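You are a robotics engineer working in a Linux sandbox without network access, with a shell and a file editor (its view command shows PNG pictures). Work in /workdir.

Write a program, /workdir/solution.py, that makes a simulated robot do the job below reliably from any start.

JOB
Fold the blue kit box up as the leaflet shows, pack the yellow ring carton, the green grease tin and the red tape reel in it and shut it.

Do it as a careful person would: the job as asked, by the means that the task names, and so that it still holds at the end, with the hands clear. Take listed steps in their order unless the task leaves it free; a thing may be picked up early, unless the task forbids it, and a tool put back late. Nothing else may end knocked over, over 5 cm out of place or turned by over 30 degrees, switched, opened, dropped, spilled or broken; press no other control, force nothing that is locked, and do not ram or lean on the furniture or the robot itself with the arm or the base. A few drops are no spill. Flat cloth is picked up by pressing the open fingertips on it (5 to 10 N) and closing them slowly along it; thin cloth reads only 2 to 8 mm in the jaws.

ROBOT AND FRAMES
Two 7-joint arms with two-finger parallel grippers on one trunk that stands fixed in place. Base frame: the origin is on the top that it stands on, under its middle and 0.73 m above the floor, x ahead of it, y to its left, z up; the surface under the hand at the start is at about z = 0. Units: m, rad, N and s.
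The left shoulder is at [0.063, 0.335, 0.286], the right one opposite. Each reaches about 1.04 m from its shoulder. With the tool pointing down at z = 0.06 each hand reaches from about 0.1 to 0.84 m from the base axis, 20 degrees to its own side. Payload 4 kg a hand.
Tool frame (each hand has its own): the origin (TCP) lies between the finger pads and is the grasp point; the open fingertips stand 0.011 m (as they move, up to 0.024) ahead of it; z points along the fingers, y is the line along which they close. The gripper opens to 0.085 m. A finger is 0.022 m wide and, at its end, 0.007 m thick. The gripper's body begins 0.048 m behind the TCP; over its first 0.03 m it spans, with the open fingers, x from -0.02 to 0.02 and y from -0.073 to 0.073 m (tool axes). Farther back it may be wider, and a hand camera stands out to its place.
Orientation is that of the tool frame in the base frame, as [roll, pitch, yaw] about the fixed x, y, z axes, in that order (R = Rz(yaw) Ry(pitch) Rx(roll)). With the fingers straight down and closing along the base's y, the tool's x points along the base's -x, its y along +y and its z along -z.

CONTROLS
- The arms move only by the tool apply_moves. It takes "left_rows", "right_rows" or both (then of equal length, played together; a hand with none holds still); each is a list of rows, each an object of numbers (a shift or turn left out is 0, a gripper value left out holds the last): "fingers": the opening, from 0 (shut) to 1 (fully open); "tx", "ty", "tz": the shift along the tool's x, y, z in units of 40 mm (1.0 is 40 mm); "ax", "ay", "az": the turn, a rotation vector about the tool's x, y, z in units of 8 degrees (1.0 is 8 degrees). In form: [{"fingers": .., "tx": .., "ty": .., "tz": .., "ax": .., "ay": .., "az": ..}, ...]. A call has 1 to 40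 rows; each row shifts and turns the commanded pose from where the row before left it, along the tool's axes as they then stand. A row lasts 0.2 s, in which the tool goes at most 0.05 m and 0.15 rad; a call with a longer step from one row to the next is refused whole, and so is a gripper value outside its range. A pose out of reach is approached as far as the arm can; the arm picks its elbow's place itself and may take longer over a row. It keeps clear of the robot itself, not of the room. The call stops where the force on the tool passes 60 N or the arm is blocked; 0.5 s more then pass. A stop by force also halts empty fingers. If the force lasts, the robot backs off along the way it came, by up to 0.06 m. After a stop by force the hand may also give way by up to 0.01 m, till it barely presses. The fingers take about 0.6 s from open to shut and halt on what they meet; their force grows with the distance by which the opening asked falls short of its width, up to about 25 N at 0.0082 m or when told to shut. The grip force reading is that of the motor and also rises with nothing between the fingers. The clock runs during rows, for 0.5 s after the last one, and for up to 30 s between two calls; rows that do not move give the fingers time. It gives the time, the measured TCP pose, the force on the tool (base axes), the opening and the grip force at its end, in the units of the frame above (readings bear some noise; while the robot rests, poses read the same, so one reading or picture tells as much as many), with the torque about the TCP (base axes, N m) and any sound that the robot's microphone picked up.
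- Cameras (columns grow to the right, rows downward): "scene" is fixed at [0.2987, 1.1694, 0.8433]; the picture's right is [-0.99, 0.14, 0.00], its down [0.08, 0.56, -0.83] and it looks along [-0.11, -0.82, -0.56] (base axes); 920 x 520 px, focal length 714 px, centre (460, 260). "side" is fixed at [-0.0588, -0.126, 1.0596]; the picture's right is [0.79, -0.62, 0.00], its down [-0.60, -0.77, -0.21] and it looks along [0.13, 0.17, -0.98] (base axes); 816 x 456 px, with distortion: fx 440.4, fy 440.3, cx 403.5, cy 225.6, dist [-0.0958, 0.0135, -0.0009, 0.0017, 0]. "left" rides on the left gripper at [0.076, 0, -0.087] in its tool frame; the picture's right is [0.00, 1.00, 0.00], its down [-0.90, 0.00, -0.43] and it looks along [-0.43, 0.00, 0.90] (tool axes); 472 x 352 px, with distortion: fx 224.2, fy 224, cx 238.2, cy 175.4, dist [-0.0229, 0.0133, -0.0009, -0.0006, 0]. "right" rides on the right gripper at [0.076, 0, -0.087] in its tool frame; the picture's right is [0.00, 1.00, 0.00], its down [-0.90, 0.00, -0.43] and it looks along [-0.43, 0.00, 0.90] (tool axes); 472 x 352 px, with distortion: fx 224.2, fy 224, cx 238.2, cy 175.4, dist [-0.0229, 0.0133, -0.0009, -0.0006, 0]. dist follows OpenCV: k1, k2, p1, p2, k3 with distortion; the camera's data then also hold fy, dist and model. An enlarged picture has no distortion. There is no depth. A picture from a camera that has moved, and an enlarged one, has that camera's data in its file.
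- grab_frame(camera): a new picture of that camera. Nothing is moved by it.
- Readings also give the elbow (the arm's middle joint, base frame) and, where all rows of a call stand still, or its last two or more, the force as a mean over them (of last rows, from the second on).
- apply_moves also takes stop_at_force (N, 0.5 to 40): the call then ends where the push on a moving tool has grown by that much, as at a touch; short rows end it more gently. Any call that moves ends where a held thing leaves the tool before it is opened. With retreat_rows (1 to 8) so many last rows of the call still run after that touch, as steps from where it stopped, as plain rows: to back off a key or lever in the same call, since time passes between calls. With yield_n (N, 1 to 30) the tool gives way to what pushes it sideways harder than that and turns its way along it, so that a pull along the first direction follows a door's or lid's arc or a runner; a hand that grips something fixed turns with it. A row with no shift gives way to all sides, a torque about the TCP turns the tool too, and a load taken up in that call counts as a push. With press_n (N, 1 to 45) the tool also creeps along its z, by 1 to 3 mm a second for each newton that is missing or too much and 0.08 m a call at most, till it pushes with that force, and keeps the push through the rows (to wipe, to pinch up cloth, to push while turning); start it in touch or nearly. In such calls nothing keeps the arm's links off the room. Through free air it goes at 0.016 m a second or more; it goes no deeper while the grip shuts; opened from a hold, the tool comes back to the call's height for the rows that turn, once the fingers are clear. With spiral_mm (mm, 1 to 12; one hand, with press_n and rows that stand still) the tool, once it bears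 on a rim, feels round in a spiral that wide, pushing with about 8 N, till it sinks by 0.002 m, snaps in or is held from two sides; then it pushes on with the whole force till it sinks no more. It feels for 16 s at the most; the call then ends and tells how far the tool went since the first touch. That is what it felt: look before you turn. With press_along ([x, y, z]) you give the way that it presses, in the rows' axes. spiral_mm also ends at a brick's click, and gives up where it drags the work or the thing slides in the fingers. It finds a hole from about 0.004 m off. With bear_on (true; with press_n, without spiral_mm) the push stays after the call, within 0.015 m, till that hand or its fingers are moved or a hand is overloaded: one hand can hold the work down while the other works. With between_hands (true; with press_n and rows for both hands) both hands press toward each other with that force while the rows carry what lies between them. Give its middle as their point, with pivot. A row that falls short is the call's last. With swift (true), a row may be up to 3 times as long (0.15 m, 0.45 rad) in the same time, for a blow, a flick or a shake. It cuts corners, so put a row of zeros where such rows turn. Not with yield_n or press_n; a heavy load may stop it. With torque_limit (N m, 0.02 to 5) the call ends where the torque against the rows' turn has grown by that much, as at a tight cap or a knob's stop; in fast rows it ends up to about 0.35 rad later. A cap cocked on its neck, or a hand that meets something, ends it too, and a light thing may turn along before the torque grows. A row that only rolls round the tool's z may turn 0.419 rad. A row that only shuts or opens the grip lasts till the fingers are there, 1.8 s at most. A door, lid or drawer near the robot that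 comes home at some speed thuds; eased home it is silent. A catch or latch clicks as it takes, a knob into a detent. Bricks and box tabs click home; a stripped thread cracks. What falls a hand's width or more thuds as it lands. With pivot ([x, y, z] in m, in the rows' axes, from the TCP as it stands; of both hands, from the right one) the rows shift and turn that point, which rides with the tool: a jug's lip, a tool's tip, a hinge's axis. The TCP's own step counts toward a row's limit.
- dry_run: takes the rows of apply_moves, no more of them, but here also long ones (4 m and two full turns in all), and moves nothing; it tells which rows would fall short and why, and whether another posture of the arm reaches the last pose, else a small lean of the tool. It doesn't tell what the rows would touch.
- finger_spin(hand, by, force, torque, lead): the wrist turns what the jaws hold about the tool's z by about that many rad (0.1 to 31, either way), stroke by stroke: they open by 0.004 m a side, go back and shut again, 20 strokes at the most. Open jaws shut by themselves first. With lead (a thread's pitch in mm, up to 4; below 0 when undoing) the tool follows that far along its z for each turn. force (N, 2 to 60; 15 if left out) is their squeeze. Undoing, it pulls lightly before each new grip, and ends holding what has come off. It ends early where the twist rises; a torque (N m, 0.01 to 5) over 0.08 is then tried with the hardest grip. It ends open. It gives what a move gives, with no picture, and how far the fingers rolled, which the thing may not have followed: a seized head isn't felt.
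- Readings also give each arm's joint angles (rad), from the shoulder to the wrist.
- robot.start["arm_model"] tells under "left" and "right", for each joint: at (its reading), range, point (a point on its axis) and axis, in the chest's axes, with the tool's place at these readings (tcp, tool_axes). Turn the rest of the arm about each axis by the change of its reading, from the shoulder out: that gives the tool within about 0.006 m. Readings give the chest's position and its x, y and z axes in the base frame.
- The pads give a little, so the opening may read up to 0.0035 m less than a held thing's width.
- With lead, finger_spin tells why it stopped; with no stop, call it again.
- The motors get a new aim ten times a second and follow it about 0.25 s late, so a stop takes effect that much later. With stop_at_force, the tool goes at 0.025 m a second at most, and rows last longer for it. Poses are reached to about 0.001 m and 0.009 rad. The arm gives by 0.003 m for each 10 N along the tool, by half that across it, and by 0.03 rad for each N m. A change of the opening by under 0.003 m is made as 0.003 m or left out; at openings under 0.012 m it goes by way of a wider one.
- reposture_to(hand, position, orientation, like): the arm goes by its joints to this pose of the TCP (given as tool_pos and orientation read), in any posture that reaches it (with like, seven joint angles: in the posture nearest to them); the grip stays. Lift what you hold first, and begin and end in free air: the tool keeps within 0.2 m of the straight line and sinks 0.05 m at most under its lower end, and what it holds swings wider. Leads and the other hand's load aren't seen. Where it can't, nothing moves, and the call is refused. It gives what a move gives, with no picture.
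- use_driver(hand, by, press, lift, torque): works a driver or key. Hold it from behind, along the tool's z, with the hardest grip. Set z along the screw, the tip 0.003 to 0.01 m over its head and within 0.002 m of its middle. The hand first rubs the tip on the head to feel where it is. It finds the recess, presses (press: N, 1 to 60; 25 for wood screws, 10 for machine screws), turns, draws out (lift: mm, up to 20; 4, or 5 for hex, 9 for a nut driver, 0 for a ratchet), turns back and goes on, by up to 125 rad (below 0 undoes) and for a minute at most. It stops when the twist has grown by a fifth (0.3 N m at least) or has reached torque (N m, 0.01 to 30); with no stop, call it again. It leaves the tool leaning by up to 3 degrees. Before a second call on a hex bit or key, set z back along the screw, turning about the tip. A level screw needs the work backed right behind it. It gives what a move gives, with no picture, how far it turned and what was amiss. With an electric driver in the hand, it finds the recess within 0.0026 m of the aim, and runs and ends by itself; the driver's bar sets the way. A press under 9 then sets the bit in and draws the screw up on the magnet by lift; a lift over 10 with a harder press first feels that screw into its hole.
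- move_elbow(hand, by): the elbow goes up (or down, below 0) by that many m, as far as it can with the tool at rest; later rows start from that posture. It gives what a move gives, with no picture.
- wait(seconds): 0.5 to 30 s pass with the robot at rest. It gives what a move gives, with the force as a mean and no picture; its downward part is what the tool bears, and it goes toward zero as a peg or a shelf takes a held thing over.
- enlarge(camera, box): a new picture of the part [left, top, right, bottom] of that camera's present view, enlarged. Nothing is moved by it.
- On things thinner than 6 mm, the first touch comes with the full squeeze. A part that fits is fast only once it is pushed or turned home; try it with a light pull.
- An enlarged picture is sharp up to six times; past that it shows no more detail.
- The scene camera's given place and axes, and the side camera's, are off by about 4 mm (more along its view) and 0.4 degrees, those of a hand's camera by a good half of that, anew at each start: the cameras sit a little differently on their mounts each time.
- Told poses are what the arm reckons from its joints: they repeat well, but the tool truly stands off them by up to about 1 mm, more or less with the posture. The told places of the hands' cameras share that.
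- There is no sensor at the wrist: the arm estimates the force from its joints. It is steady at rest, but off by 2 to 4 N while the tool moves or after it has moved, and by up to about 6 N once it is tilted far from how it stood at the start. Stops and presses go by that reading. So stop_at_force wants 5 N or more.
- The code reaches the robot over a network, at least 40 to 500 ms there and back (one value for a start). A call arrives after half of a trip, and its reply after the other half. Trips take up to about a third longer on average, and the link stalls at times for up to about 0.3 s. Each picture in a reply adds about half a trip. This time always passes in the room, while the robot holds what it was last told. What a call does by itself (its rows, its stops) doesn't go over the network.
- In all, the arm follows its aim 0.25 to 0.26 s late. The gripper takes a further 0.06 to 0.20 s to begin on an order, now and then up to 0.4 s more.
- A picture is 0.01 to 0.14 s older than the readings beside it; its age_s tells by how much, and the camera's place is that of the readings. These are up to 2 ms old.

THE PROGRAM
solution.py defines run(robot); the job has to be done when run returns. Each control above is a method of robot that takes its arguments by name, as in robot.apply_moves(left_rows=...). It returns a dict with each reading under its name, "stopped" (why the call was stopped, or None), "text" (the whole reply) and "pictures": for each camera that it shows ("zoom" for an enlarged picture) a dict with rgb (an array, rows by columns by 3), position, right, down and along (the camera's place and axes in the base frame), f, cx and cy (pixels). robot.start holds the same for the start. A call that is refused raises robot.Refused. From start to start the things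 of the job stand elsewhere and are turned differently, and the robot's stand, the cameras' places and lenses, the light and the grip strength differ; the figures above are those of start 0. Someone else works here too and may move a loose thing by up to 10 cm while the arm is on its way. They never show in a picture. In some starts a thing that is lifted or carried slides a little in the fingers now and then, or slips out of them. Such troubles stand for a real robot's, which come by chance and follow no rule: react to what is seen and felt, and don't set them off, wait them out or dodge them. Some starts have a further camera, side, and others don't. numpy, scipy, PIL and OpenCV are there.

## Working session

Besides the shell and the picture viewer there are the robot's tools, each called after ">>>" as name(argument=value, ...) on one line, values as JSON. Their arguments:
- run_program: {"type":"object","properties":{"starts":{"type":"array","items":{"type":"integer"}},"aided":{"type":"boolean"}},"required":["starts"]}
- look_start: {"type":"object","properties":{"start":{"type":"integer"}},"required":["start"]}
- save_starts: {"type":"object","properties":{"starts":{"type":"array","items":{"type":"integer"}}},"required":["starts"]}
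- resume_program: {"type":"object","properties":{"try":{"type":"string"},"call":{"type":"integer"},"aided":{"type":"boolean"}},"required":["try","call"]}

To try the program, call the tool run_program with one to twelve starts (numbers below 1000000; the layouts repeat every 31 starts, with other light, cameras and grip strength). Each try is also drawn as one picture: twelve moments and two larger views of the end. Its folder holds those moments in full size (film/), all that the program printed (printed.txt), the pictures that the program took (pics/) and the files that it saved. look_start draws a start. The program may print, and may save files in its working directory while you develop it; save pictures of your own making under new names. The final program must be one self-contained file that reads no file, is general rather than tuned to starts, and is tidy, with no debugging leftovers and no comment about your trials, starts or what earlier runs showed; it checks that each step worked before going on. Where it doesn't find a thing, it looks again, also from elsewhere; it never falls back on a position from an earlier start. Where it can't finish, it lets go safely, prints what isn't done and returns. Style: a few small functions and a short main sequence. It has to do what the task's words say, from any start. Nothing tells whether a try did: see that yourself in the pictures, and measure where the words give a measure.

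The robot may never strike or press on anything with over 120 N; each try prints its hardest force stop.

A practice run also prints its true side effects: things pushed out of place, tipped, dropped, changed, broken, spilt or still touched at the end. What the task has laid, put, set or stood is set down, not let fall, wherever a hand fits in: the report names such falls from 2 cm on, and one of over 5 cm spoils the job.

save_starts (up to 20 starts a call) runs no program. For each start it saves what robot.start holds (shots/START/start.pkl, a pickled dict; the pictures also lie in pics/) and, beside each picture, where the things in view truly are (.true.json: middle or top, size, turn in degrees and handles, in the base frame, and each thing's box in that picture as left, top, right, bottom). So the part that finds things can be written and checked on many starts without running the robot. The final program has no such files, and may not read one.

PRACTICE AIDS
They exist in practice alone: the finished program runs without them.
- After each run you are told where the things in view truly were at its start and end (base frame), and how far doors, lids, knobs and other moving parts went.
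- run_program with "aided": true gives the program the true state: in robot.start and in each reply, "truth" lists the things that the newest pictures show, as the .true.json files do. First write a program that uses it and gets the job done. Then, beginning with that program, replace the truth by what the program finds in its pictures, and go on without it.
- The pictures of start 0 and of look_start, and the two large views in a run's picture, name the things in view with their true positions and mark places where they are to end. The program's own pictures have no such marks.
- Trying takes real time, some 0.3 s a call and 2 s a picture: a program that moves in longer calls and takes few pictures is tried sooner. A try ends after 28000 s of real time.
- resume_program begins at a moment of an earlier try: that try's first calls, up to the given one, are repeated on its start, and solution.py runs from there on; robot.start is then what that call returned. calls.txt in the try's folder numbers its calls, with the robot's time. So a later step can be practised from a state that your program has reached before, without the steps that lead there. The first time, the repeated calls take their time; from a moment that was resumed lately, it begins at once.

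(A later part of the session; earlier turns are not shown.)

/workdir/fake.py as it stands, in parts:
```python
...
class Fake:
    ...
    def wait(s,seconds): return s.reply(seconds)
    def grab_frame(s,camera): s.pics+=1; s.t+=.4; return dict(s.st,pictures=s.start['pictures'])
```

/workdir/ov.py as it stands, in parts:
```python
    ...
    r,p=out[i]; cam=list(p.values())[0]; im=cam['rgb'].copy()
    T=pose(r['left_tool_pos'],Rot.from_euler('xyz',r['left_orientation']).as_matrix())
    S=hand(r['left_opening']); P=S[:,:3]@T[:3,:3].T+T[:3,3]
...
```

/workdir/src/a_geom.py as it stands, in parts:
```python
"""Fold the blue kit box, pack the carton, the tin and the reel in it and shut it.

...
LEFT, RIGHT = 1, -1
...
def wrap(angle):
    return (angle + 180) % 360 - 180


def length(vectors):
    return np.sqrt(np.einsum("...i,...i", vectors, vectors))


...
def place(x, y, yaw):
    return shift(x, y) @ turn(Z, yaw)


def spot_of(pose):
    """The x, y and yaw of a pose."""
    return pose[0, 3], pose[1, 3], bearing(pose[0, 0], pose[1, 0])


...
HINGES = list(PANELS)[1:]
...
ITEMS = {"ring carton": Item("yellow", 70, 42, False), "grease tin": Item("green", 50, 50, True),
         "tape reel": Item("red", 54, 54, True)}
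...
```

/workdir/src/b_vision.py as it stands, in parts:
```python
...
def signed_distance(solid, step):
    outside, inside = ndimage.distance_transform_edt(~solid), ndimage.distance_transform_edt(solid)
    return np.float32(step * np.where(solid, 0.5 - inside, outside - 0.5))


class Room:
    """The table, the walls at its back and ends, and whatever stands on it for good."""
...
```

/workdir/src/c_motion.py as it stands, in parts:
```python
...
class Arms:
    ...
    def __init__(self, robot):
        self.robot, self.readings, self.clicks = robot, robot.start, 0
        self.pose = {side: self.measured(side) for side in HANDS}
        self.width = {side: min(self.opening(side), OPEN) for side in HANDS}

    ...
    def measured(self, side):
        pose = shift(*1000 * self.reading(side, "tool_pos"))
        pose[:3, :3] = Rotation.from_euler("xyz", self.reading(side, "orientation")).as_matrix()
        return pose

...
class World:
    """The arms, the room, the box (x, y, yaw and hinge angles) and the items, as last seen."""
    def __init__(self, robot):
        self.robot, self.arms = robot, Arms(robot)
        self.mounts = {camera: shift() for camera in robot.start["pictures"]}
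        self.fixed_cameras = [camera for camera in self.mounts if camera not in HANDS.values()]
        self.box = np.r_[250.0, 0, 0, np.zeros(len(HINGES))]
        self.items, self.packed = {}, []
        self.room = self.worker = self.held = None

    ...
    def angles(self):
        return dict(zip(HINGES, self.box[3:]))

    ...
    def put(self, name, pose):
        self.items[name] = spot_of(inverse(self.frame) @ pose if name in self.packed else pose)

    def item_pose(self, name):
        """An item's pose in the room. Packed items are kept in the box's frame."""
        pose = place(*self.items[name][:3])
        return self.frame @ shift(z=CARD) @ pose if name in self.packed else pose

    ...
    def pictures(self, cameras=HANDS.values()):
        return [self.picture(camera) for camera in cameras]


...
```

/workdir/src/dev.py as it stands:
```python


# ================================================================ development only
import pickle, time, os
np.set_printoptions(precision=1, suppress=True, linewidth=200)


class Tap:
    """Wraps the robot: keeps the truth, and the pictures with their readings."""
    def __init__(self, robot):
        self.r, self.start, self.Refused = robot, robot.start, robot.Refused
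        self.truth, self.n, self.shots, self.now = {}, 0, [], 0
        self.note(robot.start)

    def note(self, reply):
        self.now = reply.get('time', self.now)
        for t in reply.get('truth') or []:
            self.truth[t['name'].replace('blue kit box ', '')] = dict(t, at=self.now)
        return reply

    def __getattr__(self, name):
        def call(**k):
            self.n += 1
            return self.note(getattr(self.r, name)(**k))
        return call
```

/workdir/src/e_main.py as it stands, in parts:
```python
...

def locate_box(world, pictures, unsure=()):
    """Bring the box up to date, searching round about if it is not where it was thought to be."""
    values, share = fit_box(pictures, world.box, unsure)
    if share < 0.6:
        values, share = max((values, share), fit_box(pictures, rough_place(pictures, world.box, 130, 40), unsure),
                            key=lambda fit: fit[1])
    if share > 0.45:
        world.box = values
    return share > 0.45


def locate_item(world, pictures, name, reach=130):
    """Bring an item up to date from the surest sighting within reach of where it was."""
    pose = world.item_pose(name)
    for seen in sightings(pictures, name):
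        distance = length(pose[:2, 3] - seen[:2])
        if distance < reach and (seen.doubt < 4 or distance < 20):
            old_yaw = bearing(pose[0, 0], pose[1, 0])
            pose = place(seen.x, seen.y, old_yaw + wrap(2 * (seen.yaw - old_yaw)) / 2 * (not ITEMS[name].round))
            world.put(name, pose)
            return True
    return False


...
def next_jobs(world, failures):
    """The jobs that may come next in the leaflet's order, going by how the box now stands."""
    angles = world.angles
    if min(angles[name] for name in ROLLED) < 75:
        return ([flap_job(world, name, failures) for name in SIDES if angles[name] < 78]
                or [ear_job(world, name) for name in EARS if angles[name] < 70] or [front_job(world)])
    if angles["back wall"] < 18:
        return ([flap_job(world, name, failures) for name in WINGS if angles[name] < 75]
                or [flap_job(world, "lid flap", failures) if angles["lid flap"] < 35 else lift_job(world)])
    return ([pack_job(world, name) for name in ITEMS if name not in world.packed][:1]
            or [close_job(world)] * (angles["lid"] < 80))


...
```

```bash
cd /workdir; sed -i 's/or \[close_job(world)\] \* (angles\["lid"\] < 80))/or ([close_job(world)] if angles["lid"] < 80 else []))/' src/e_main.py; (python3 t4.py 0 2 4 6 8 10 12 14 16 18 20 22 24 26 28 30 > /tmp/a.txt 2>&1 &  python3 t4.py 1 3 5 7 9 11 13 15 17 19 21 23 25 27 29 > /tmp/b.txt 2>&1; wait); sort -n /tmp/a.txt /tmp/b.txt
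```

```text
Still running in the background as job /tmp/bash_jobs.1000/52b81bc419d5 (pid 5449).
```

```bash
sort -n /tmp/a.txt /tmp/b.txt
```

```text
0 sim 436 cpu 42 ls:L19/-1 move:L2/15[237, 126, 175] rs:L18/0 lbe:R7/2 rbe:R8/1 set:L7/15 rfe:R17/-0 move:R4/6[255, 303, 169] lfe:L2/11 fw:L3/4 llw:L7/8 move:L1/12[265, 304, -179] rlw:R4/15 lf:R5/13 move:L2/12[217, 144, -167] raise:R5/14 pack:L7/10 pack:L8/10 pack:R6/12 move:L2/15[245, 374, -173] shut:R3/7
1 sim 291 cpu 76 rs:R12/5 move:R5/15[267, -345, -109] ls:L4/14 lfe:L2/11 rbe:R1/15 lbe:R7/10 move:R3/12[399, -426, -84] rfe:R2/15 fw:R6/15 rlw:R23/0 move:R7/6[213, -206, -138] llw:R6/-1 lf:R3/14 raise:R5/15 TROUBLE no way was found to pack the ring carton
2 sim 30 cpu 10 set:L5/15 ERR max() iterable argument is empty
3 sim 353 cpu 21 ls:L4/14 rs:R4/15 rbe:R1/15 lfe:L2/12 lbe:R2/15 rfe:L5/7 fw:L1/12 rlw:R5/16 llw:R8/14 lf:R8/15 raise:R1/15 pack:R11/7 pack:R2/12 pack:R2/9 shut:R2/7
4 sim 387 cpu 35 ls:R11/15 move:L1/19[243, 94, -180] rs:L6/9 lbe:R5/12 lfe:L8/2 move:L2/15[256, 175, 178] rbe:R2/3 move:L4/15[314, -117, -138] rfe:L2/15 fw:L1/12 llw:L3/15 rlw:R4/12 lf:R4/14 raise:R3/16 pack:L2/15 pack:R2/10 pack:R7/15 shut:R17/-0
5 sim 374 cpu 26 ls:R9/8 move:R1/15[272, -430, -141] rs:R7/15 rbe:R1/14 lfe:L2/15 lbe:R2/15 move:R1/16[299, -317, -167] rfe:L3/15 fw:L2/13 llw:R4/11 rlw:R9/12 lf:R6/14 raise:R3/16 pack:R4/17 pack:R3/9 pack:R2/12 shut:R1/6
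6 sim 430 cpu 42 ls:R17/14 set:L3/16 move:R4/13[287, 462, 114] rs:L5/14 rfe:L1/16 lbe:R3/15 rbe:L5/15 move:L2/16[289, 444, 159] lfe:L2/12 fw:L1/-0 llw:L15/7 move:L1/13[231, 427, -166] rlw:R7/13 lf:R3/14 move:L4/2[278, 225, 160] raise:R3/15 pack:L2/18 pack:R3/10 pack:R3/14 move:R3/15[292, 233, 178] shut:R3/4
7 sim 283 cpu 69 ls:L14/1 set:R4/17 move:L2/30[298, -306, -127] rs:R6/14 lfe:L1/14 rbe:R2/10 lbe:R2/16 rfe:L15/2 fw:L2/3 rlw:R3/14 llw:R4/11 lf:R3/14 raise:R2/12 TROUBLE no way was found to pack the ring carton
8 sim 410 cpu 41 ls:L12/3 move:L3/6[280, 87, 175] rs:L8/14 rbe:R2/1 rfe:R8/10 move:R2/20[280, 161, 138] lbe:R3/16 move:R1/18[329, 248, 145] lfe:L3/16 fw:L2/4 llw:L8/6 move:L2/12[273, 127, -178] rlw:L4/14 lf:R4/14 raise:R2/15 pack:R5/13 pack:R7/6 pack:R14/9 shut:R5/6
9 sim 367 cpu 28 rs:R5/14 ls:L4/15 lfe:L1/15 rbe:R1/16 lbe:L4/9 rfe:L12/-0 fw:L4/13 rlw:R4/11 move:L1/28[243, -244, -119] llw:L3/8 lf:R3/14 raise:R1/16 pack:L7/3 pack:R3/11 pack:R5/9 move:L1/17[340, -262, -134] shut:R5/4
10 sim 9 cpu 6 ERR max() iterable argument is empty
11 sim 405 cpu 39 ls:L13/8 set:R4/18 move:L1/16[249, 94, -176] rs:L8/9 rfe:R7/7 lfe:L7/10 lbe:R12/0 move:L2/11[261, 202, -175] rbe:R3/3 fw:L3/3 rlw:L4/15 move:L3/11[263, 49, -172] llw:R5/14 lf:R4/14 raise:R4/15 pack:L2/15 pack:R2/11 pack:R5/16 shut:R6/13
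12 sim 376 cpu 27 ls:L5/15 rs:R6/14 lfe:L1/13 rbe:R2/12 lbe:R3/16 move:L2/17[296, -300, -170] rfe:L4/13 fw:L1/13 rlw:R4/12 llw:R5/11 lf:R3/14 raise:R3/17 move:R1/15[276, -247, -168] pack:L7/10 pack:R4/7 pack:R7/11 shut:R5/10
13 sim 330 cpu 117 ls:R35/1 move:L18/6[213, -99, 169] move:L4/2[185, -180, 154] rs:R14/3 move:L3/15[221, 4, 157] rfe:L5/14 lbe:R5/10 move:R4/15[248, 111, 157] lfe:L3/13 move:L3/12[272, 167, 164] rbe:R2/3 fw:L3/7 move:R3/15[462, 350, 114] llw:R2/14 rlw:L6/14 lf:R4/14 raise:L17/3 TROUBLE no way was found to pack the ring carton
14 sim 444 cpu 52 ls:L26/0 move:L6/12[275, -1, 142] rs:L6/14 rfe:L2/15 rbe:R6/1 lbe:R6/4 move:L2/16[273, 64, 147] lfe:L2/11 fw:L3/4 llw:R12/-1 move:L4/12[336, 402, -161] rlw:R4/14 lf:R3/14 move:L2/15[285, 271, -92] raise:L2/15 pack:R2/15 pack:R2/9 pack:R7/3 move:R1/43[405, 175, -22] shut:L2/10
15 sim 372 cpu 27 ls:L17/7 move:L1/17[270, 106, -179] rs:R8/8 rfe:R4/10 rbe:R1/1 lbe:R6/2 lfe:L10/0 fw:L2/11 rlw:L2/13 llw:L8/-1 lf:R4/15 raise:R5/14 pack:R4/22 pack:L5/15 pack:R3/16 shut:R5/15
16 sim 358 cpu 31 ls:L5/14 move:L1/16[310, -289, 177] rs:L7/11 rfe:L1/14 lbe:R1/15 lfe:L4/0 move:L1/15[294, -306, -144] rbe:R3/5 fw:L2/12 rlw:R3/11 llw:R7/10 lf:R4/15 raise:R1/15 pack:L13/5 pack:R1/10 pack:R3/16 shut:R6/8
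17 sim 411 cpu 51 rs:R11/-0 move:R10/2[262, 368, -175] ls:L5/14 lfe:L1/16 lbe:R7/2 rbe:R5/2 move:L2/16[279, 387, 139] rfe:L2/13 fw:L2/7 llw:R18/4 move:L3/15[443, 592, 139] rlw:L3/11 lf:R7/13 move:L11/2[263, 324, 147] move:L2/14[205, 184, -160] raise:R6/13 pack:L4/12 pack:L4/8 pack:R5/6 move:L1/15[286, 213, 179] shut:R3/6
18 sim 299 cpu 79 ls:R5/14 set:R5/33 move:L1/15[288, -348, -124] rs:R5/14 rbe:R1/14 lfe:L1/15 lbe:R3/12 move:R2/15[365, -436, -111] rfe:R4/15 move:R1/17[323, -309, -137] fw:L1/13 rlw:R4/12 llw:R13/4 lf:R3/15 raise:R3/15 TROUBLE no way was found to pack the ring carton
19 sim 9 cpu 6 ERR max() iterable argument is empty
20 sim 375 cpu 31 rs:L5/15 ls:R4/14 rbe:L1/12 lfe:R1/15 rfe:R2/16 lbe:L6/3 fw:R2/5 rlw:L5/15 move:R1/15[331, -497, -2] llw:L4/14 lf:L3/14 move:R1/14[363, -274, 56] raise:L4/7 move:R1/15[395, -378, 37] pack:R12/2 pack:R1/12 pack:R1/9 shut:L5/4
22 sim 372 cpu 33 rs:R4/14 ls:L5/14 lfe:L1/14 rbe:R1/14 move:L1/15[261, -381, -104] lbe:L3/13 move:L2/15[318, -417, -87] rfe:R3/14 move:R3/15[312, -303, -133] fw:L2/12 rlw:R3/11 llw:R4/12 lf:R3/14 raise:R3/16 pack:L5/11 pack:R2/8 pack:R5/11 shut:R6/5
24 sim 9 cpu 5 ERR max() iterable argument is empty
26 sim 9 cpu 5 ERR max() iterable argument is empty
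```

```bash
sleep 120; sort -n /tmp/a.txt /tmp/b.txt | tail -9 | cut -c1-420; ps aux | grep t4.py | head -3
```

```text
19 sim 9 cpu 6 ERR max() iterable argument is empty
20 sim 375 cpu 31 rs:L5/15 ls:R4/14 rbe:L1/12 lfe:R1/15 rfe:R2/16 lbe:L6/3 fw:R2/5 rlw:L5/15 move:R1/15[331, -497, -2] llw:L4/14 lf:L3/14 move:R1/14[363, -274, 56] raise:L4/7 move:R1/15[395, -378, 37] pack:R12/2 pack:R1/12 pack:R1/9 shut:L5/4
21 sim 425 cpu 48 ls:L15/2 move:R10/15[242, 50, 164] move:L34/-2[260, 112, 160] move:L3/12[414, 306, 134] rs:L4/14 rfe:L1/15 lbe:R2/14 lfe:L2/7 rbe:R4/11 fw:L2/4 llw:R10/11 move:L2/19[403, 389, 172] rlw:R4/14 lf:R3/5 raise:L9/-0 pack:L12/9 pack:L9/10 pack:L7/8 move:L1/27[324, 332, 171] shut:R3/9
22 sim 372 cpu 33 rs:R4/14 ls:L5/14 lfe:L1/14 rbe:R1/14 move:L1/15[261, -381, -104] lbe:L3/13 move:L2/15[318, -417, -87] rfe:R3/14 move:R3/15[312, -303, -133] fw:L2/12 rlw:R3/11 llw:R4/12 lf:R3/14 raise:R3/16 pack:L5/11 pack:R2/8 pack:R5/11 shut:R6/5
23 sim 295 cpu 70 rs:R12/8 move:R5/15[375, -407, -136] ls:L6/15 set:R3/26 rbe:R2/17 lbe:R2/15 lfe:L3/13 rfe:R8/10 move:R2/16[326, -328, -136] fw:L2/8 llw:R9/14 rlw:R6/11 lf:R4/14 raise:R1/16 TROUBLE no way was found to pack the ring carton
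24 sim 9 cpu 5 ERR max() iterable argument is empty
26 sim 9 cpu 5 ERR max() iterable argument is empty
28 sim 456 cpu 77 ls:R8/15 move:L5/2[264, 64, 179] rs:R7/5 rfe:L7/15 move:L4/1[218, 63, -168] lfe:L3/14 lbe:R7/10 move:L2/6[255, 64, -177] move:L3/8[253, 161, -179] move:L3/8[251, 180, 180] rbe:R2/3 fw:L4/3 move:L2/11[204, 197, -166] rlw:L4/8 move:L1/14[251, 234, 173] llw:R8/8 lf:R4/11 raise:R5/15 move:L3/11[251, 54, 178] pack:L3/16 pack:L3/16 pack:R11/3 shut:R7/15
30 sim 412 cpu 56 ls:R10/8 move:R1/18[277, 354, 137] rs:L5/15 lbe:R1/14 rfe:L3/12 move:L6/2[260, 289, 174] rbe:R3/7 move:R4/12[252, 308, 177] lfe:L2/1 fw:L3/3 rlw:L5/13 move:L2/7[262, 295, 169] llw:L7/8 lf:R4/10 move:L4/8[272, 246, 159] raise:R4/11 pack:L1/16 pack:R3/16 pack:R4/10 move:R5/5[279, 284, -180] shut:R3/4
agent     5497  0.0  0.0   4320  2628 ?        S    11:10   0:00 grep t4.py
```

```bash
cd /workdir; head -12 runs/054_start0/calls.txt | cut -c1-150; df -h /workdir | tail -1; cat runs/054_start0/pics/008_left.json | cut -c1-600; sort -n /tmp/b.txt | tail -3 | cut -c1-400
cat > exp/r1.py <<'E'
import glob, copy
OVERRIDE = True
LOG = {'pics': [], 'looks': [], 'states': []}
short = lambda n: ''.join(w[0] for w in n.split())


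def truth_box(tap, values, since):
    v = values.copy(); fresh = []
    b = tap.truth.get('blue kit box')
    if b and b['at'] >= since:
        v[:3] = b['centre'][0] * 1000, b['centre'][1] * 1000, values[2] + wrap(b['yaw'] - values[2]); fresh += [0, 1, 2]
    for i, n in enumerate(HINGES):
        t = tap.truth.get(n)
        if t and t['at'] >= since: v[3 + i] = t['now']; fresh.append(3 + i)
    return v, fresh


def dump():
    pickle.dump(LOG, open('log.pkl', 'wb'))


def instrument(tap):
    G = globals()
    picture0, locate0, item0, perform0, arrange0 = World.picture, locate_box, locate_item, perform, arrange

    def picture(self, camera, reply=None):
        first = reply is not None
        reply = reply or self.robot.grab_frame(camera=camera)
        pic = picture0(self, camera, reply)
        pic.index, pic.time = len(LOG['pics']), tap.now
        LOG['pics'].append(dict(camera=camera, first=first, balls=pic.robot_balls, mount=self.mounts[camera], time=tap.now,
                                data={k: v for k, v in reply['pictures'][camera].items() if k != 'rgb'}))
        return pic
    World.picture = picture

    def locate(world, pictures, unsure=()):
        prior = world.box.copy()
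        ok = locate0(world, pictures, unsure)
        true, fresh = truth_box(tap, world.box, pictures[0].time - 0.01)
        LOG['looks'].append(dict(kind='box', pics=[p.index for p in pictures], prior=prior, unsure=list(unsure), fit=world.box.copy(), ok=ok, true=true, fresh=fresh, job=LOG.get('job')))
        names = ['x', 'y', 'yaw'] + [short(n) for n in HINGES]
        err = true - world.box
        bad = [f'{names[i]} {world.box[i]:.0f}/{true[i]:.0f}' for i in fresh if abs(err[i]) > (2.5 if i < 2 else 1.5 if i == 2 else 7)]
        if bad or not ok: print('    !', '' if ok else 'LOST', ', '.join(bad))
        if unsure: print('   ', ' '.join(f'{short(n)}={world.angles[n]:.0f}' for n in unsure), f'moved {length(world.box[:2] - prior[:2]):.0f}mm {world.box[2] - prior[2]:.0f}deg', f'clicks {world.arms.clicks}' * bool(world.arms.clicks), end='\n' if bad else '; ')
        if OVERRIDE and fresh:
            if abs(err[:2]).max() > 3 or abs(err[2]) > 1.5: world.box[:3] = true[:3]
            world.box[3:] = np.where(abs(err[3:]) > 7, true[3:], world.box[3:])
            return True
        return ok
    G['locate_box'] = locate

    def locate_it(world, pictures, name, reach=130):
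        prior = world.item_pose(name)
        ok = item0(world, pictures, name, reach)
        t = tap.truth.get(ITEMS[name].colour + ' ' + name); t = t if t and t['at'] >= pictures[0].time - 0.01 else None
        LOG['looks'].append(dict(kind='item', name=name, pics=[p.index for p in pictures], prior=prior, reach=reach, fit=world.item_pose(name), ok=ok, true=t, packed=name in world.packed, box=world.box.copy()))
        if t:
            true = place(t['centre'][0] * 1000, t['centre'][1] * 1000, t['yaw']); d = length(true[:2, 3] - world.item_pose(name)[:2, 3])
            if d > (3 if reach < 100 else 12) or not ok and reach < 100: print('    !', name, 'seen' if ok else 'unseen', f'off {d:.0f}', end='; ')
            if OVERRIDE and reach < 100 and (d > 3 or not ok) and length(true[:2, 3] - prior[:2, 3]) < reach:
                old = spot_of(prior)[2]; world.put(name, place(*true[:2, 3], old + wrap(2 * (t['yaw'] - old)) / 2 * (not ITEMS[name].round))); return True
        return ok
    G['locate_item'] = locate_it

    def perf(world, job, c):
        LOG['job'] = job.name
        print(f"[{tap.n} {tap.now:.0f}s] {job.name} {'RL'[int(c.side[0, 0]) > 0]}{c.cost:.0f}/{c.slack:.0f}", end='')
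        LOG.setdefault('choices', []).append((tap.n, tap.now, job.name, {k: float(v[0, 0]) for k, v in vars(c).items() if np.shape(v) == (1, 1)}, world.box.copy()))
        try: perform0(world, job, c)
        except Trouble as e: print(' TROUBLE', str(e)[:150]); raise
        finally: dump()
        print()
    G['perform'] = perf

    def arr(world, *a, **k):
        LOG['states'].append(dict(n=tap.n, time=tap.now, world={k: copy.deepcopy(v) for k, v in vars(world).items() if k not in ('robot', 'arms', 'room')},
                                  arms={k: copy.deepcopy(v) for k, v in vars(world.arms).items() if k not in ('robot', 'readings')},
                                  where=np.r_[world.arms.measured(LEFT)[:3, 3], world.arms.measured(RIGHT)[:3, 3]]))
        if not os.path.exists('room.pkl'):
            room = {k: v for k, v in vars(world.room).items() if k not in ('pictures', 'space')}; pickle.dump(room, open('room.pkl', 'wb'))
        return arrange0(world, *a, **k)
    G['arrange'] = arr


def load_room(folder):
    room = Room.__new__(Room); vars(room).update(pickle.load(open(folder + '/room.pkl', 'rb')))
    room.space = signed_distance(np.arange(0, 800, room.STEP) < room.heights[..., None], room.STEP)
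    return room


def restore(tap):
    if 'left_tool_pos' not in tap.start: tap.start = dict(tap.start, **tap.wait(seconds=0.5))
    tap.start.setdefault('pictures', {})
    world = World(tap); where = np.r_[world.arms.measured(LEFT)[:3, 3], world.arms.measured(RIGHT)[:3, 3]]
    for f in sorted(glob.glob('/workdir/runs/*/log.pkl'))[::-1]:
        for s in pickle.load(open(f, 'rb'))['states']:
            if abs(s['time'] - tap.start['time']) < 30 and abs(s['where'] - where).max() < 1.5:
                vars(world).update(s['world']); vars(world.arms).update(s['arms']); world.room = load_room(os.path.dirname(f)); tap.n = s['n']
                return world
    raise Exception('no state')


run0 = run


def run(robot):
    tap = Tap(robot); instrument(tap)
    if robot.start.get('time', 1) > 0:
        world = restore(tap); G = globals(); G['World'] = lambda r: world; G['survey'] = lambda w: None
    try: run0(tap)
    finally: dump(); print(f'end {tap.now:.0f}s cpu {time.process_time():.0f}')
E
./mk2 exp/r1.py
```

```text
1 1.7 s apply_moves
2 5.7 s reposture_to
3 7.1 s reposture_to
4 14.0 s apply_moves
5 16.1 s reposture_to
6 16.5 s grab_frame
7 17.1 s grab_frame
8 17.8 s grab_frame
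9 18.4 s grab_frame
10 26.8 s apply_moves
11 27.2 s grab_frame
12 27.8 s grab_frame
/dev/vda        252G  2.2G   79G   3% /
{"position": [0.2554, 0.2362, 0.3678], "right": [-0.2055, -0.9747, -0.088], "down": [-0.9506, 0.1774, 0.2547], "along": [-0.2326, 0.136, -0.963], "f": 224.2, "cx": 238.2, "cy": 175.4, "fy": 224.0, "dist": [-0.0229, 0.0133, -0.0009, -0.0006, 0], "model": "radial", "age_s": 0.108}
23 sim 295 cpu 70 rs:R12/8 move:R5/15[375, -407, -136] ls:L6/15 set:R3/26 rbe:R2/17 lbe:R2/15 lfe:L3/13 rfe:R8/10 move:R2/16[326, -328, -136] fw:L2/8 llw:R9/14 rlw:R6/11 lf:R4/14 raise:R1/16 TROUBLE no way was found to pack the ring carton
25 sim 397 cpu 35 ls:L9/2 move:L1/19[271, 31, 162] rs:L7/14 lbe:R2/14 rfe:L4/15 rbe:R4/1 move:L1/16[218, 37, 174] lfe:L2/15 fw:L5/15 llw:R10/3 move:R3/6[290, 146, 174] rlw:L4/14 lf:R3/12 raise:R4/14 pack:L1/16 pack:L10/6 pack:R6/10 shut:R5/12
27 sim 32 cpu 13 set:L8/15 ERR max() iterable argument is empty
```

>>> run_program(starts=[3,12,15], aided=true)

```text
start 3: the program crashed; ended at 32 s after 14 calls; force stops 0; side effects: none; picture: runs/055_start3/film.png
truly, at the start (base frame, m): blue kit box middle [0.362, -0.31, 0.002], turned -130.0 degrees; yellow ring carton middle [-0.007, -0.235, 0.009], turned 156.0 degrees; blue kit box inside top [0.363, -0.311, 0.003], turned -130.0 degrees; green grease tin middle [0.348, -0.586, 0.009], turned -23.0 degrees; red tape reel middle [0.452, -0.605, 0.009], turned -134.0 degrees; leaflet middle [0.46, -0.005, 0.133], turned -42.0 degrees; blue kit box right lid wing middle [0.457, -0.508, 0.002], turned to 0.0 degrees (shut 90.0, open 0.0); blue kit box right back ear middle [0.375, -0.451, 0.002], turned to 0.0 degrees (shut 90.0, open 0.0); blue kit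 box lid middle [0.513, -0.436, 0.002], turned to 0.0 degrees (shut 90.0, open 0.0); blue kit box back wall middle [0.44, -0.374, 0.002], turned to -0.0 degrees (shut 90.0, open 0.0); blue kit box lid flap middle [0.584, -0.494, 0.002], turned to 0.0 degrees (shut 90.0, open 0.0); blue kit box left side middle [0.427, -0.232, 0.002], turned to 0.0 degrees (shut 90.0, open 0.0); blue kit box left front ear middle [0.348, -0.166, 0.002], turned to 0.0 degrees (shut 90.0, open 0.0); blue kit box right side middle [0.297, -0.387, 0.002], turned to 0.0 degrees (shut 90.0, open 0.0); blue kit box left back ear middle [0.504, -0.296, 0.002], turned to 0.0 degrees (shut 90.0, open 0.0); blue kit box left lid wing middle [0.574, -0.367, 0.002], turned to 0.0 degrees (shut 90.0, open 0.0)
truly, at the end (base frame, m): blue kit box middle [0.362, -0.31, 0.002], turned -130.0 degrees; yellow ring carton middle [-0.007, -0.235, 0.009], turned 156.0 degrees; blue kit box inside top [0.363, -0.311, 0.003], turned -130.0 degrees; green grease tin middle [0.348, -0.586, 0.009], turned -23.0 degrees; red tape reel middle [0.452, -0.605, 0.009], turned -134.0 degrees; blue kit box right lid wing middle [0.457, -0.508, 0.002], turned to 0.0 degrees (shut 90.0, open 0.0); blue kit box right back ear middle [0.375, -0.451, 0.002], turned to 0.0 degrees (shut 90.0, open 0.0); blue kit box left side middle [0.427, -0.232, 0.002], turned to 0.0 degrees (shut 90.0, open 0.0); blue kit box lid middle [0.513, -0.436, 0.002], turned to 0.0 degrees (shut 90.0, open 0.0); blue kit box left front ear middle [0.348, -0.166, 0.002], turned to 0.0 degrees (shut 90.0, open 0.0); blue kit box back wall middle [0.44, -0.374, 0.002], turned to -0.0 degrees (shut 90.0, open 0.0); blue kit box right side middle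 [0.297, -0.387, 0.002], turned to 0.0 degrees (shut 90.0, open 0.0); blue kit box front wall middle [0.284, -0.245, 0.002], turned to -0.0 degrees (shut 90.0, open 0.0); blue kit box left back ear middle [0.504, -0.296, 0.002], turned to 0.0 degrees (shut 90.0, open 0.0); blue kit box wall top middle [0.266, -0.23, 0.002], turned to 0.0 degrees (shut 90.0, open 0.0); blue kit box lid flap middle [0.584, -0.494, 0.002], turned to 0.0 degrees (shut 90.0, open 0.0)
truly, parts that move: blue kit box right lid wing turns from 90 (shut) to 0 (open) degrees: 0 at the start, 0 to 0 on the way, 0 at the end; blue kit box right back ear turns from 90 (shut) to 0 (open) degrees: 0 at the start, 0 to 0 on the way, 0 at the end; blue kit box lid turns from 90 (shut) to 0 (open) degrees: 0 at the start, 0 to 0 on the way, 0 at the end; blue kit box back wall turns from 90 (shut) to 0 (open) degrees: -0 at the start, -0 to -0 on the way, -0 at the end; blue kit box lid flap turns from 90 (shut) to 0 (open) degrees: 0 at the start, 0 to 0 on the way, 0 at the end; blue kit box left side turns from 90 (shut) to 0 (open) degrees: 0 at the start, 0 to 0 on the way, 0 at the end; blue kit box left front ear turns from 90 (shut) to 0 (open) degrees: 0 at the start, 0 to 0 on the way, 0 at the end; blue kit box right side turns from 90 (shut) to 0 (open) degrees: 0 at the start, 0 to 0 on the way, 0 at the end
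end 32s cpu 8
Traceback (most recent call last):
  File "solution.py", line 1789, in run
    try: run0(tap)
         ~~~~^^^^^
  File "solution.py", line 1648, in run
    survey(world)
    ~~~~~~^^^^^^^
  File "solution.py", line 1108, in survey
    seen += look_from(world, worth) + world.pictures(world.fixed_cameras if round_ != 1 else [])
            ~~~~~~~~~^^^^^^^^^^^^^^
  File "solution.py", line 1079, in look_from
    travel(world, *starts(world, job, choice))
    ~~~~~~^^^^^^^^^^^^^^^^^^^^^^^^^^^^^^^^^^^^
  File "solution.py", line 1029, in travel
    world.arms.play(steps, carrying=bool(world.held))
    ~~~~~~~~~~~~~~~^^^^^^^^^^^^^^^^^^^^^^^^^^^^^^^^^^
  File "solution.py", line 761, in play
    raise Trouble(stopped)
<run_path>.Trouble: stopped in row 23 (left hand): the arm was blocked (upper arm on something outside); the commanded pose is now the measured one

start 12: the program ran to its end; ended at 797 s after 268 calls; force stops 0; side effects: none; picture: runs/055_start12/film.png
truly, at the start (base frame, m): blue kit box middle [0.229, -0.37, 0.002], turned -131.0 degrees; yellow ring carton middle [0.053, -0.154, 0.009], turned 156.0 degrees; blue kit box inside top [0.23, -0.371, 0.003], turned -131.0 degrees; green grease tin middle [0.611, -0.403, 0.009], turned -173.0 degrees; red tape reel middle [0.452, -0.687, 0.009], turned -151.0 degrees; leaflet middle [0.446, -0.026, 0.133], turned -49.0 degrees; blue kit box lid flap middle [0.446, -0.561, 0.002], turned to 0.0 degrees (shut 90.0, open 0.0); blue kit box lid middle [0.377, -0.501, 0.002], turned to 0.0 degrees (shut 90.0, open 0.0); blue kit box right lid wing middle [0.318, -0.571, 0.002], turned to 0.0 degrees (shut 90.0, open 0.0); blue kit box left lid wing middle [0.44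, -0.433, 0.002], turned to 0.0 degrees (shut 90.0, open 0.0); blue kit box back wall middle [0.305, -0.437, 0.002], turned to -0.0 degrees (shut 90.0, open 0.0); blue kit box right back ear middle [0.238, -0.512, 0.002], turned to 0.0 degrees (shut 90.0, open 0.0); blue kit box left back ear middle [0.371, -0.361, 0.002], turned to 0.0 degrees (shut 90.0, open 0.0); blue kit box left side middle [0.296, -0.294, 0.002], turned to 0.0 degrees (shut 90.0, open 0.0); blue kit box left front ear middle [0.219, -0.227, 0.002], turned to 0.0 degrees (shut 90.0, open 0.0); blue kit box right side middle [0.162, -0.446, 0.002], turned to 0.0 degrees (shut 90.0, open 0.0)
truly, at the end (base frame, m): blue kit box middle [0.353, -0.28, 0.002], turned -151.0 degrees; yellow ring carton middle [0.053, -0.154, 0.009], turned 156.0 degrees; blue kit box inside top [0.354, -0.281, 0.003], turned -151.0 degrees; green grease tin middle [0.611, -0.403, 0.009], turned -173.0 degrees; red tape reel middle [0.452, -0.687, 0.009], turned -151.0 degrees; blue kit box left side middle [0.427, -0.238, 0.021], turned to 80.3 degrees (shut 90.0, open 0.0); blue kit box right side middle [0.278, -0.322, 0.021], turned to 75.8 degrees (shut 90.0, open 0.0); blue kit box right back ear middle [0.337, -0.382, 0.026], turned to 81.4 degrees (shut 90.0, open 0.0); blue kit box left back ear middle [0.449, -0.32, 0.024], turned to 80.3 degrees (shut 90.0, open 0.0); blue kit box left front ear middle [0.366, -0.178, 0.025], turned to 79.7 degrees (shut 90.0, open 0.0); blue kit box right front ear middle [0.258, -0.239, 0.026], turned to 80.7 degrees (shut 90.0, open 0.0); blue kit box back wall middle [0.403, -0.368, 0.002], turned to 0.1 degrees (shut 90.0, open 0.0); blue kit box inner wall middle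 [0.296, -0.178, 0.033], turned to 68.1 degrees (shut 90.0, open 0.0); blue kit box front wall middle [0.304, -0.192, 0.006], turned to 13.5 degrees (shut 90.0, open 0.0); blue kit box wall top middle [0.293, -0.173, 0.013], turned to 30.8 degrees (shut 90.0, open 0.0); blue kit box lid middle [0.45, -0.451, 0.002], turned to -0.1 degrees (shut 90.0, open 0.0)
truly, parts that move: blue kit box lid flap turns from 90 (shut) to 0 (open) degrees: 0 at the start, 0 to 0 on the way, 0 at the end; blue kit box lid turns from 90 (shut) to 0 (open) degrees: 0 at the start, -0.7 to 0.1 on the way, -0.1 at the end; blue kit box right lid wing turns from 90 (shut) to 0 (open) degrees: 0 at the start, 0 to 0.1 on the way, 0.1 at the end; blue kit box left lid wing turns from 90 (shut) to 0 (open) degrees: 0 at the start, 0 to 0.1 on the way, 0.1 at the end; blue kit box back wall turns from 90 (shut) to 0 (open) degrees: -0 at the start, -0 to 1.8 on the way, 0.1 at the end; blue kit box right back ear turns from 90 (shut) to 0 (open) degrees: 0 at the start, -29.7 to 81.8 on the way, 81.4 at the end; blue kit box left back ear turns from 90 (shut) to 0 (open) degrees: 0 at the start, -9.8 to 80.7 on the way, 80.3 at the end; blue kit box left side turns from 90 (shut) to 0 (open) degrees: 0 at the start, 0 to 87.4 on the way, 80.3 at the end
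rease tin unseen off 12; 
[100 266s] fold the right front ear L3/12    rfe=82 rs=78 moved 1mm -0deg ;     ! grease tin unseen off 12; 
[108 285s] fold the front wall L1/12    !  fw 87/51, wt 63/36, iw 102/68
    fw=87 wt=63 iw=102 moved 1mm 0deg 
    ! grease tin unseen off 12; 
[118 327s] fold the front wall L1/12    !  fw 100/15, wt 105/36, iw 90/70
    fw=100 wt=105 iw=90 moved 1mm -0deg 
    ! grease tin unseen off 12; 
[128 370s] fold the left side L4/12    ls=78 moved 0mm 0deg ;     ! grease tin unseen off 12; 
[135 394s] fold the left side L2/15    ! LOST 
    ls=77 moved 0mm -0deg ;     ! ring carton seen off 15;     ! grease tin unseen off 12; 
[142 411s] fold the left side L2/15    ! LOST 
    ls=78 moved 0mm 0deg ;     ! grease tin unseen off 12; 
[149 427s] fold the right side R6/15    rs=80 moved 3mm -1deg ;     ! grease tin unseen off 12; 
[156 443s] fold the front wall L1/13    !  fw 99/14, wt 90/31, iw 105/66
    fw=99 wt=90 iw=105 moved 1mm -0deg 
    ! grease tin unseen off 12; 
[166 485s] fold the left side R5/15    ls=78 moved 4mm -0deg ;     ! grease tin unseen off 12; 
[173 509s] fold the left side L3/15    ! LOST 
    ! LOST ls 88/80
    ls=88 moved 0mm 0deg 
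    ! grease tin unseen off 12; 
[180 527s] fold the front wall L2/12    !  fw 94/14, wt 60/31, iw 90/69
    fw=94 wt=60 iw=90 moved 1mm -0deg 
    ! grease tin unseen off 12; 
[191 572s] fold the left side L3/15    !  lfe 88/80
    ls=77 moved 1mm 0deg 
    ! grease tin unseen off 12; 
[198 596s] fold the left side R4/15    ls=81 moved 3mm -0deg ;     ! grease tin unseen off 12; 
[206 620s] fold the right side R7/15    rs=80 moved 2mm -0deg ;     ! grease tin unseen off 12; 
[213 642s] fold the front wall L2/15    ! LOST fw 90/14, wt 90/31, iw 90/68, rs 82/73
    fw=90 wt=90 iw=90 moved 0mm 0deg 
    ! grease tin unseen off 12; 
[224 688s] fold the right side R7/15    !  rfe 72/81
    rs=76 moved 3mm -0deg 
    ! grease tin unseen off 12; 
[232 713s] fold the right side R6/15    ! LOST 
    rs=80 moved 1mm 0deg ;     ! grease tin unseen off 12; 
[240 733s] fold the left side L3/15    ls=78 moved 1mm 0deg ;     ! grease tin unseen off 12; 
[247 750s] fold the left side L2/15    ls=77 moved 0mm 0deg ;     ! grease tin unseen off 12; 
[254 765s] fold the left side L3/12    ! LOST 
    ls=77 moved 1mm 0deg ;     ! grease tin unseen off 12; 
[261 782s] fold the left side L3/12    ! LOST 
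    ! LOST ls 88/80
    ls=88 moved 0mm 0deg 
    ! grease tin unseen off 12; 
end 796s cpu 172

start 15: the program ran to its end; ended at 1071 s after 309 calls; force stops 0; side effects: none; picture: runs/055_start15/film.png
truly, at the start (base frame, m): blue kit box middle [0.182, 0.123, 0.002], turned -177.0 degrees; yellow ring carton middle [0.303, 0.365, 0.009], turned -122.0 degrees; blue kit box inside top [0.182, 0.122, 0.003], turned -177.0 degrees; green grease tin middle [0.04, -0.179, 0.009], turned -93.0 degrees; red tape reel middle [0.27, -0.253, 0.009], turned -14.0 degrees; leaflet middle [0.524, 0.071, 0.133], turned -88.0 degrees; blue kit box left lid wing middle [0.283, -0.072, 0.002], turned to 0.0 degrees (shut 90.0, open 0.0); blue kit box left back ear middle [0.287, 0.027, 0.002], turned to 0.0 degrees (shut 90.0, open 0.0); blue kit box left front ear middle [0.279, 0.23, 0.002], turned to 0.0 degrees (shut 90.0, open 0.0); blue kit box lid middle [0.191, -0.074, 0.002], turned to 0.0 degrees (shut 90.0, open 0.0); blue kit box lid flap middle [0.195, -0.165, 0.002], turned to 0.0 degrees (shut 90.0, open 0.0); blue kit box left side middle [0.283, 0.128, 0.002], turned to 0.0 degrees (shut 90.0, open 0.0); blue kit box back wall middle [0.187, 0.022, 0.002], turned to -0.0 degrees (shut 90.0, open 0.0); blue kit box inner wall middle [0.176, 0.27, 0.002], turned to 0.0 degrees (shut 90.0, open 0.0); blue kit box wall top middle [0.177, 0.247, 0.002], turned to 0.0 degrees (shut 90.0, open 0.0); blue kit box front wall middle [0.178, 0.224, 0.002], turned to -0.0 degrees (shut 90.0, open 0.0)
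truly, at the end (base frame, m): blue kit box middle [0.285, 0.083, 0.002], turned -180.0 degrees; yellow ring carton middle [0.303, 0.365, 0.009], turned -122.0 degrees; blue kit box inside top [0.285, 0.081, 0.003], turned -180.0 degrees; green grease tin middle [0.04, -0.179, 0.009], turned -93.0 degrees; red tape reel middle [0.56, -0.24, 0.009], turned -151.0 degrees; blue kit box right side middle [0.199, 0.082, 0.021], turned to 77.3 degrees (shut 90.0, open 0.0); blue kit box left side middle [0.37, 0.083, 0.021], turned to 80.1 degrees (shut 90.0, open 0.0); blue kit box left front ear middle [0.346, 0.166, 0.025], turned to 78.9 degrees (shut 90.0, open 0.0); blue kit box right front ear middle [0.222, 0.164, 0.026], turned to 80.3 degrees (shut 90.0, open 0.0); blue kit box right back ear middle [0.221, 0.0, 0.025], turned to 78.7 degrees (shut 90.0, open 0.0); blue kit box left back ear middle [0.349, 0.001, 0.024], turned to 79.8 degrees (shut 90.0, open 0.0); blue kit box inner wall middle [0.285, 0.201, 0.034], turned to 67.1 degrees (shut 90.0, open 0.0); blue kit box front wall middle [0.285, 0.183, 0.007], turned to 14.8 degrees (shut 90.0, open 0.0); blue kit box wall top middle [0.285, 0.205, 0.014], turned to 25.0 degrees (shut 90.0, open 0.0); blue kit box back wall middle [0.286, -0.019, 0.002], turned to 0.0 degrees (shut 90.0, open 0.0); leaflet middle [0.524, 0.071, 0.133], turned -88.0 degrees
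truly, parts that move: blue kit box left lid wing turns from 90 (shut) to 0 (open) degrees: 0 at the start, 0 to 0 on the way, 0 at the end; blue kit box left back ear turns from 90 (shut) to 0 (open) degrees: 0 at the start, -12.9 to 80.2 on the way, 79.8 at the end; blue kit box left front ear turns from 90 (shut) to 0 (open) degrees: 0 at the start, -12.9 to 91.1 on the way, 78.9 at the end; blue kit box lid turns from 90 (shut) to 0 (open) degrees: 0 at the start, -0.8 to 0 on the way, -0.1 at the end; blue kit box lid flap turns from 90 (shut) to 0 (open) degrees: 0 at the start, 0 to 0 on the way, 0 at the end; blue kit box left side turns from 90 (shut) to 0 (open) degrees: 0 at the start, 0 to 86.4 on the way, 80.1 at the end; blue kit box back wall turns from 90 (shut) to 0 (open) degrees: -0 at the start, -0 to 0.7 on the way, 0 at the end; blue kit box inner wall turns from 90 (shut) to 0 (open) degrees: 0 at the start, 0 to 123.2 on the way, 67.1 at the end
t side R7/6    rs=24 moved 4mm 1deg ; 
[87 242s] fold the right side R2/14    !  rfe 0/-15, rbe 1/-15
    rs=81 moved 0mm 0deg 

[95 265s] fold the right back ear R1/11    rbe=79 rs=80 moved 0mm 0deg ; 
[103 290s] fold the right front ear L5/11    ! LOST 
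    ! LOST rs 88/77
    rfe=86 rs=88 moved 0mm 0deg 

[111 319s] fold the right side L4/15    rs=79 moved 2mm -0deg ; 
[120 346s] move the box L2/14
[127 366s] fold the left back ear R2/11    lbe=86 ls=79 moved 0mm 0deg ; 
[135 390s] fold the left front ear L5/9    ! LOST 
    lfe=80 ls=80 moved 1mm -0deg ; 
[145 419s] fold the front wall L2/12    ! LOST fw 90/51, wt 90/30, iw 90/69
    fw=90 wt=90 iw=90 moved 0mm 0deg 

[155 464s] fold the front wall L1/14    ! LOST 
    ! LOST fw 90/16, wt 90/30, iw 90/71, rs 83/74
    fw=90 wt=90 iw=90 moved 0mm 0deg 

[165 509s] fold the right side R3/15    rs=82 moved 2mm 0deg ; 
[172 533s] fold the left side L3/15    ls=82 moved 1mm 0deg ; 
[180 553s] fold the front wall L4/11    ! LOST fw 90/15, wt 90/26, iw 90/68, rs 83/74
    fw=90 wt=90 iw=90 moved 0mm 0deg 

[190 600s] fold the right side L2/15    ! LOST 
    ! LOST x 270/274, rs 88/77
    rs=88 moved 0mm 0deg 

[198 627s] fold the right side L2/15    ! LOST 
    ! LOST rs 88/77
    rs=88 moved 0mm 0deg 

[205 642s] fold the right side L2/15    ! LOST 
    rs=78 moved 5mm 1deg ; 
[212 658s] fold the front wall L2/15    ! LOST fw 90/15, wt 90/25, iw 90/68
    fw=90 wt=90 iw=90 moved 0mm 0deg 

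[222 702s] fold the left side L3/13    ! LOST ls 88/80
    ls=88 moved 0mm 0deg 

[229 726s] fold the front wall L2/13    ! LOST fw 90/15, wt 90/25, iw 90/68
    fw=90 wt=90 iw=90 moved 0mm 0deg 

[239 771s] fold the front wall L1/13    ! LOST fw 90/15, wt 90/25, iw 90/68
    fw=90 wt=90 iw=90 moved 0mm 0deg 

[249 816s] fold the front wall L1/12    ! LOST fw 90/15, wt 90/25, iw 90/68
    fw=90 wt=90 iw=90 moved 0mm 0deg 

[259 861s] fold the front wall L2/11    ! LOST fw 90/15, wt 90/25, iw 90/67
    fw=90 wt=90 iw=90 moved 0mm 0deg 

[272 912s] fold the front wall L1/10    ! LOST fw 90/15, wt 90/25, iw 90/67
    fw=90 wt=90 iw=90 moved 0mm 0deg 

[282 956s] fold the front wall L2/15    ! LOST fw 90/15, wt 90/25, iw 90/67
    fw=90 wt=90 iw=90 moved 0mm 0deg 

[292 1002s] fold the front wall L1/12    !  rs 84/77
    ! LOST fw 90/15, wt 90/25, iw 90/67
    fw=90 wt=90 iw=90 moved 0mm 0deg 

[302 1047s] fold the right side L2/15    ! LOST 
    ! LOST x 281/285, y 80/83, rs 88/77
    rs=88 moved 0mm 0deg 

end 1070s cpu 212
```

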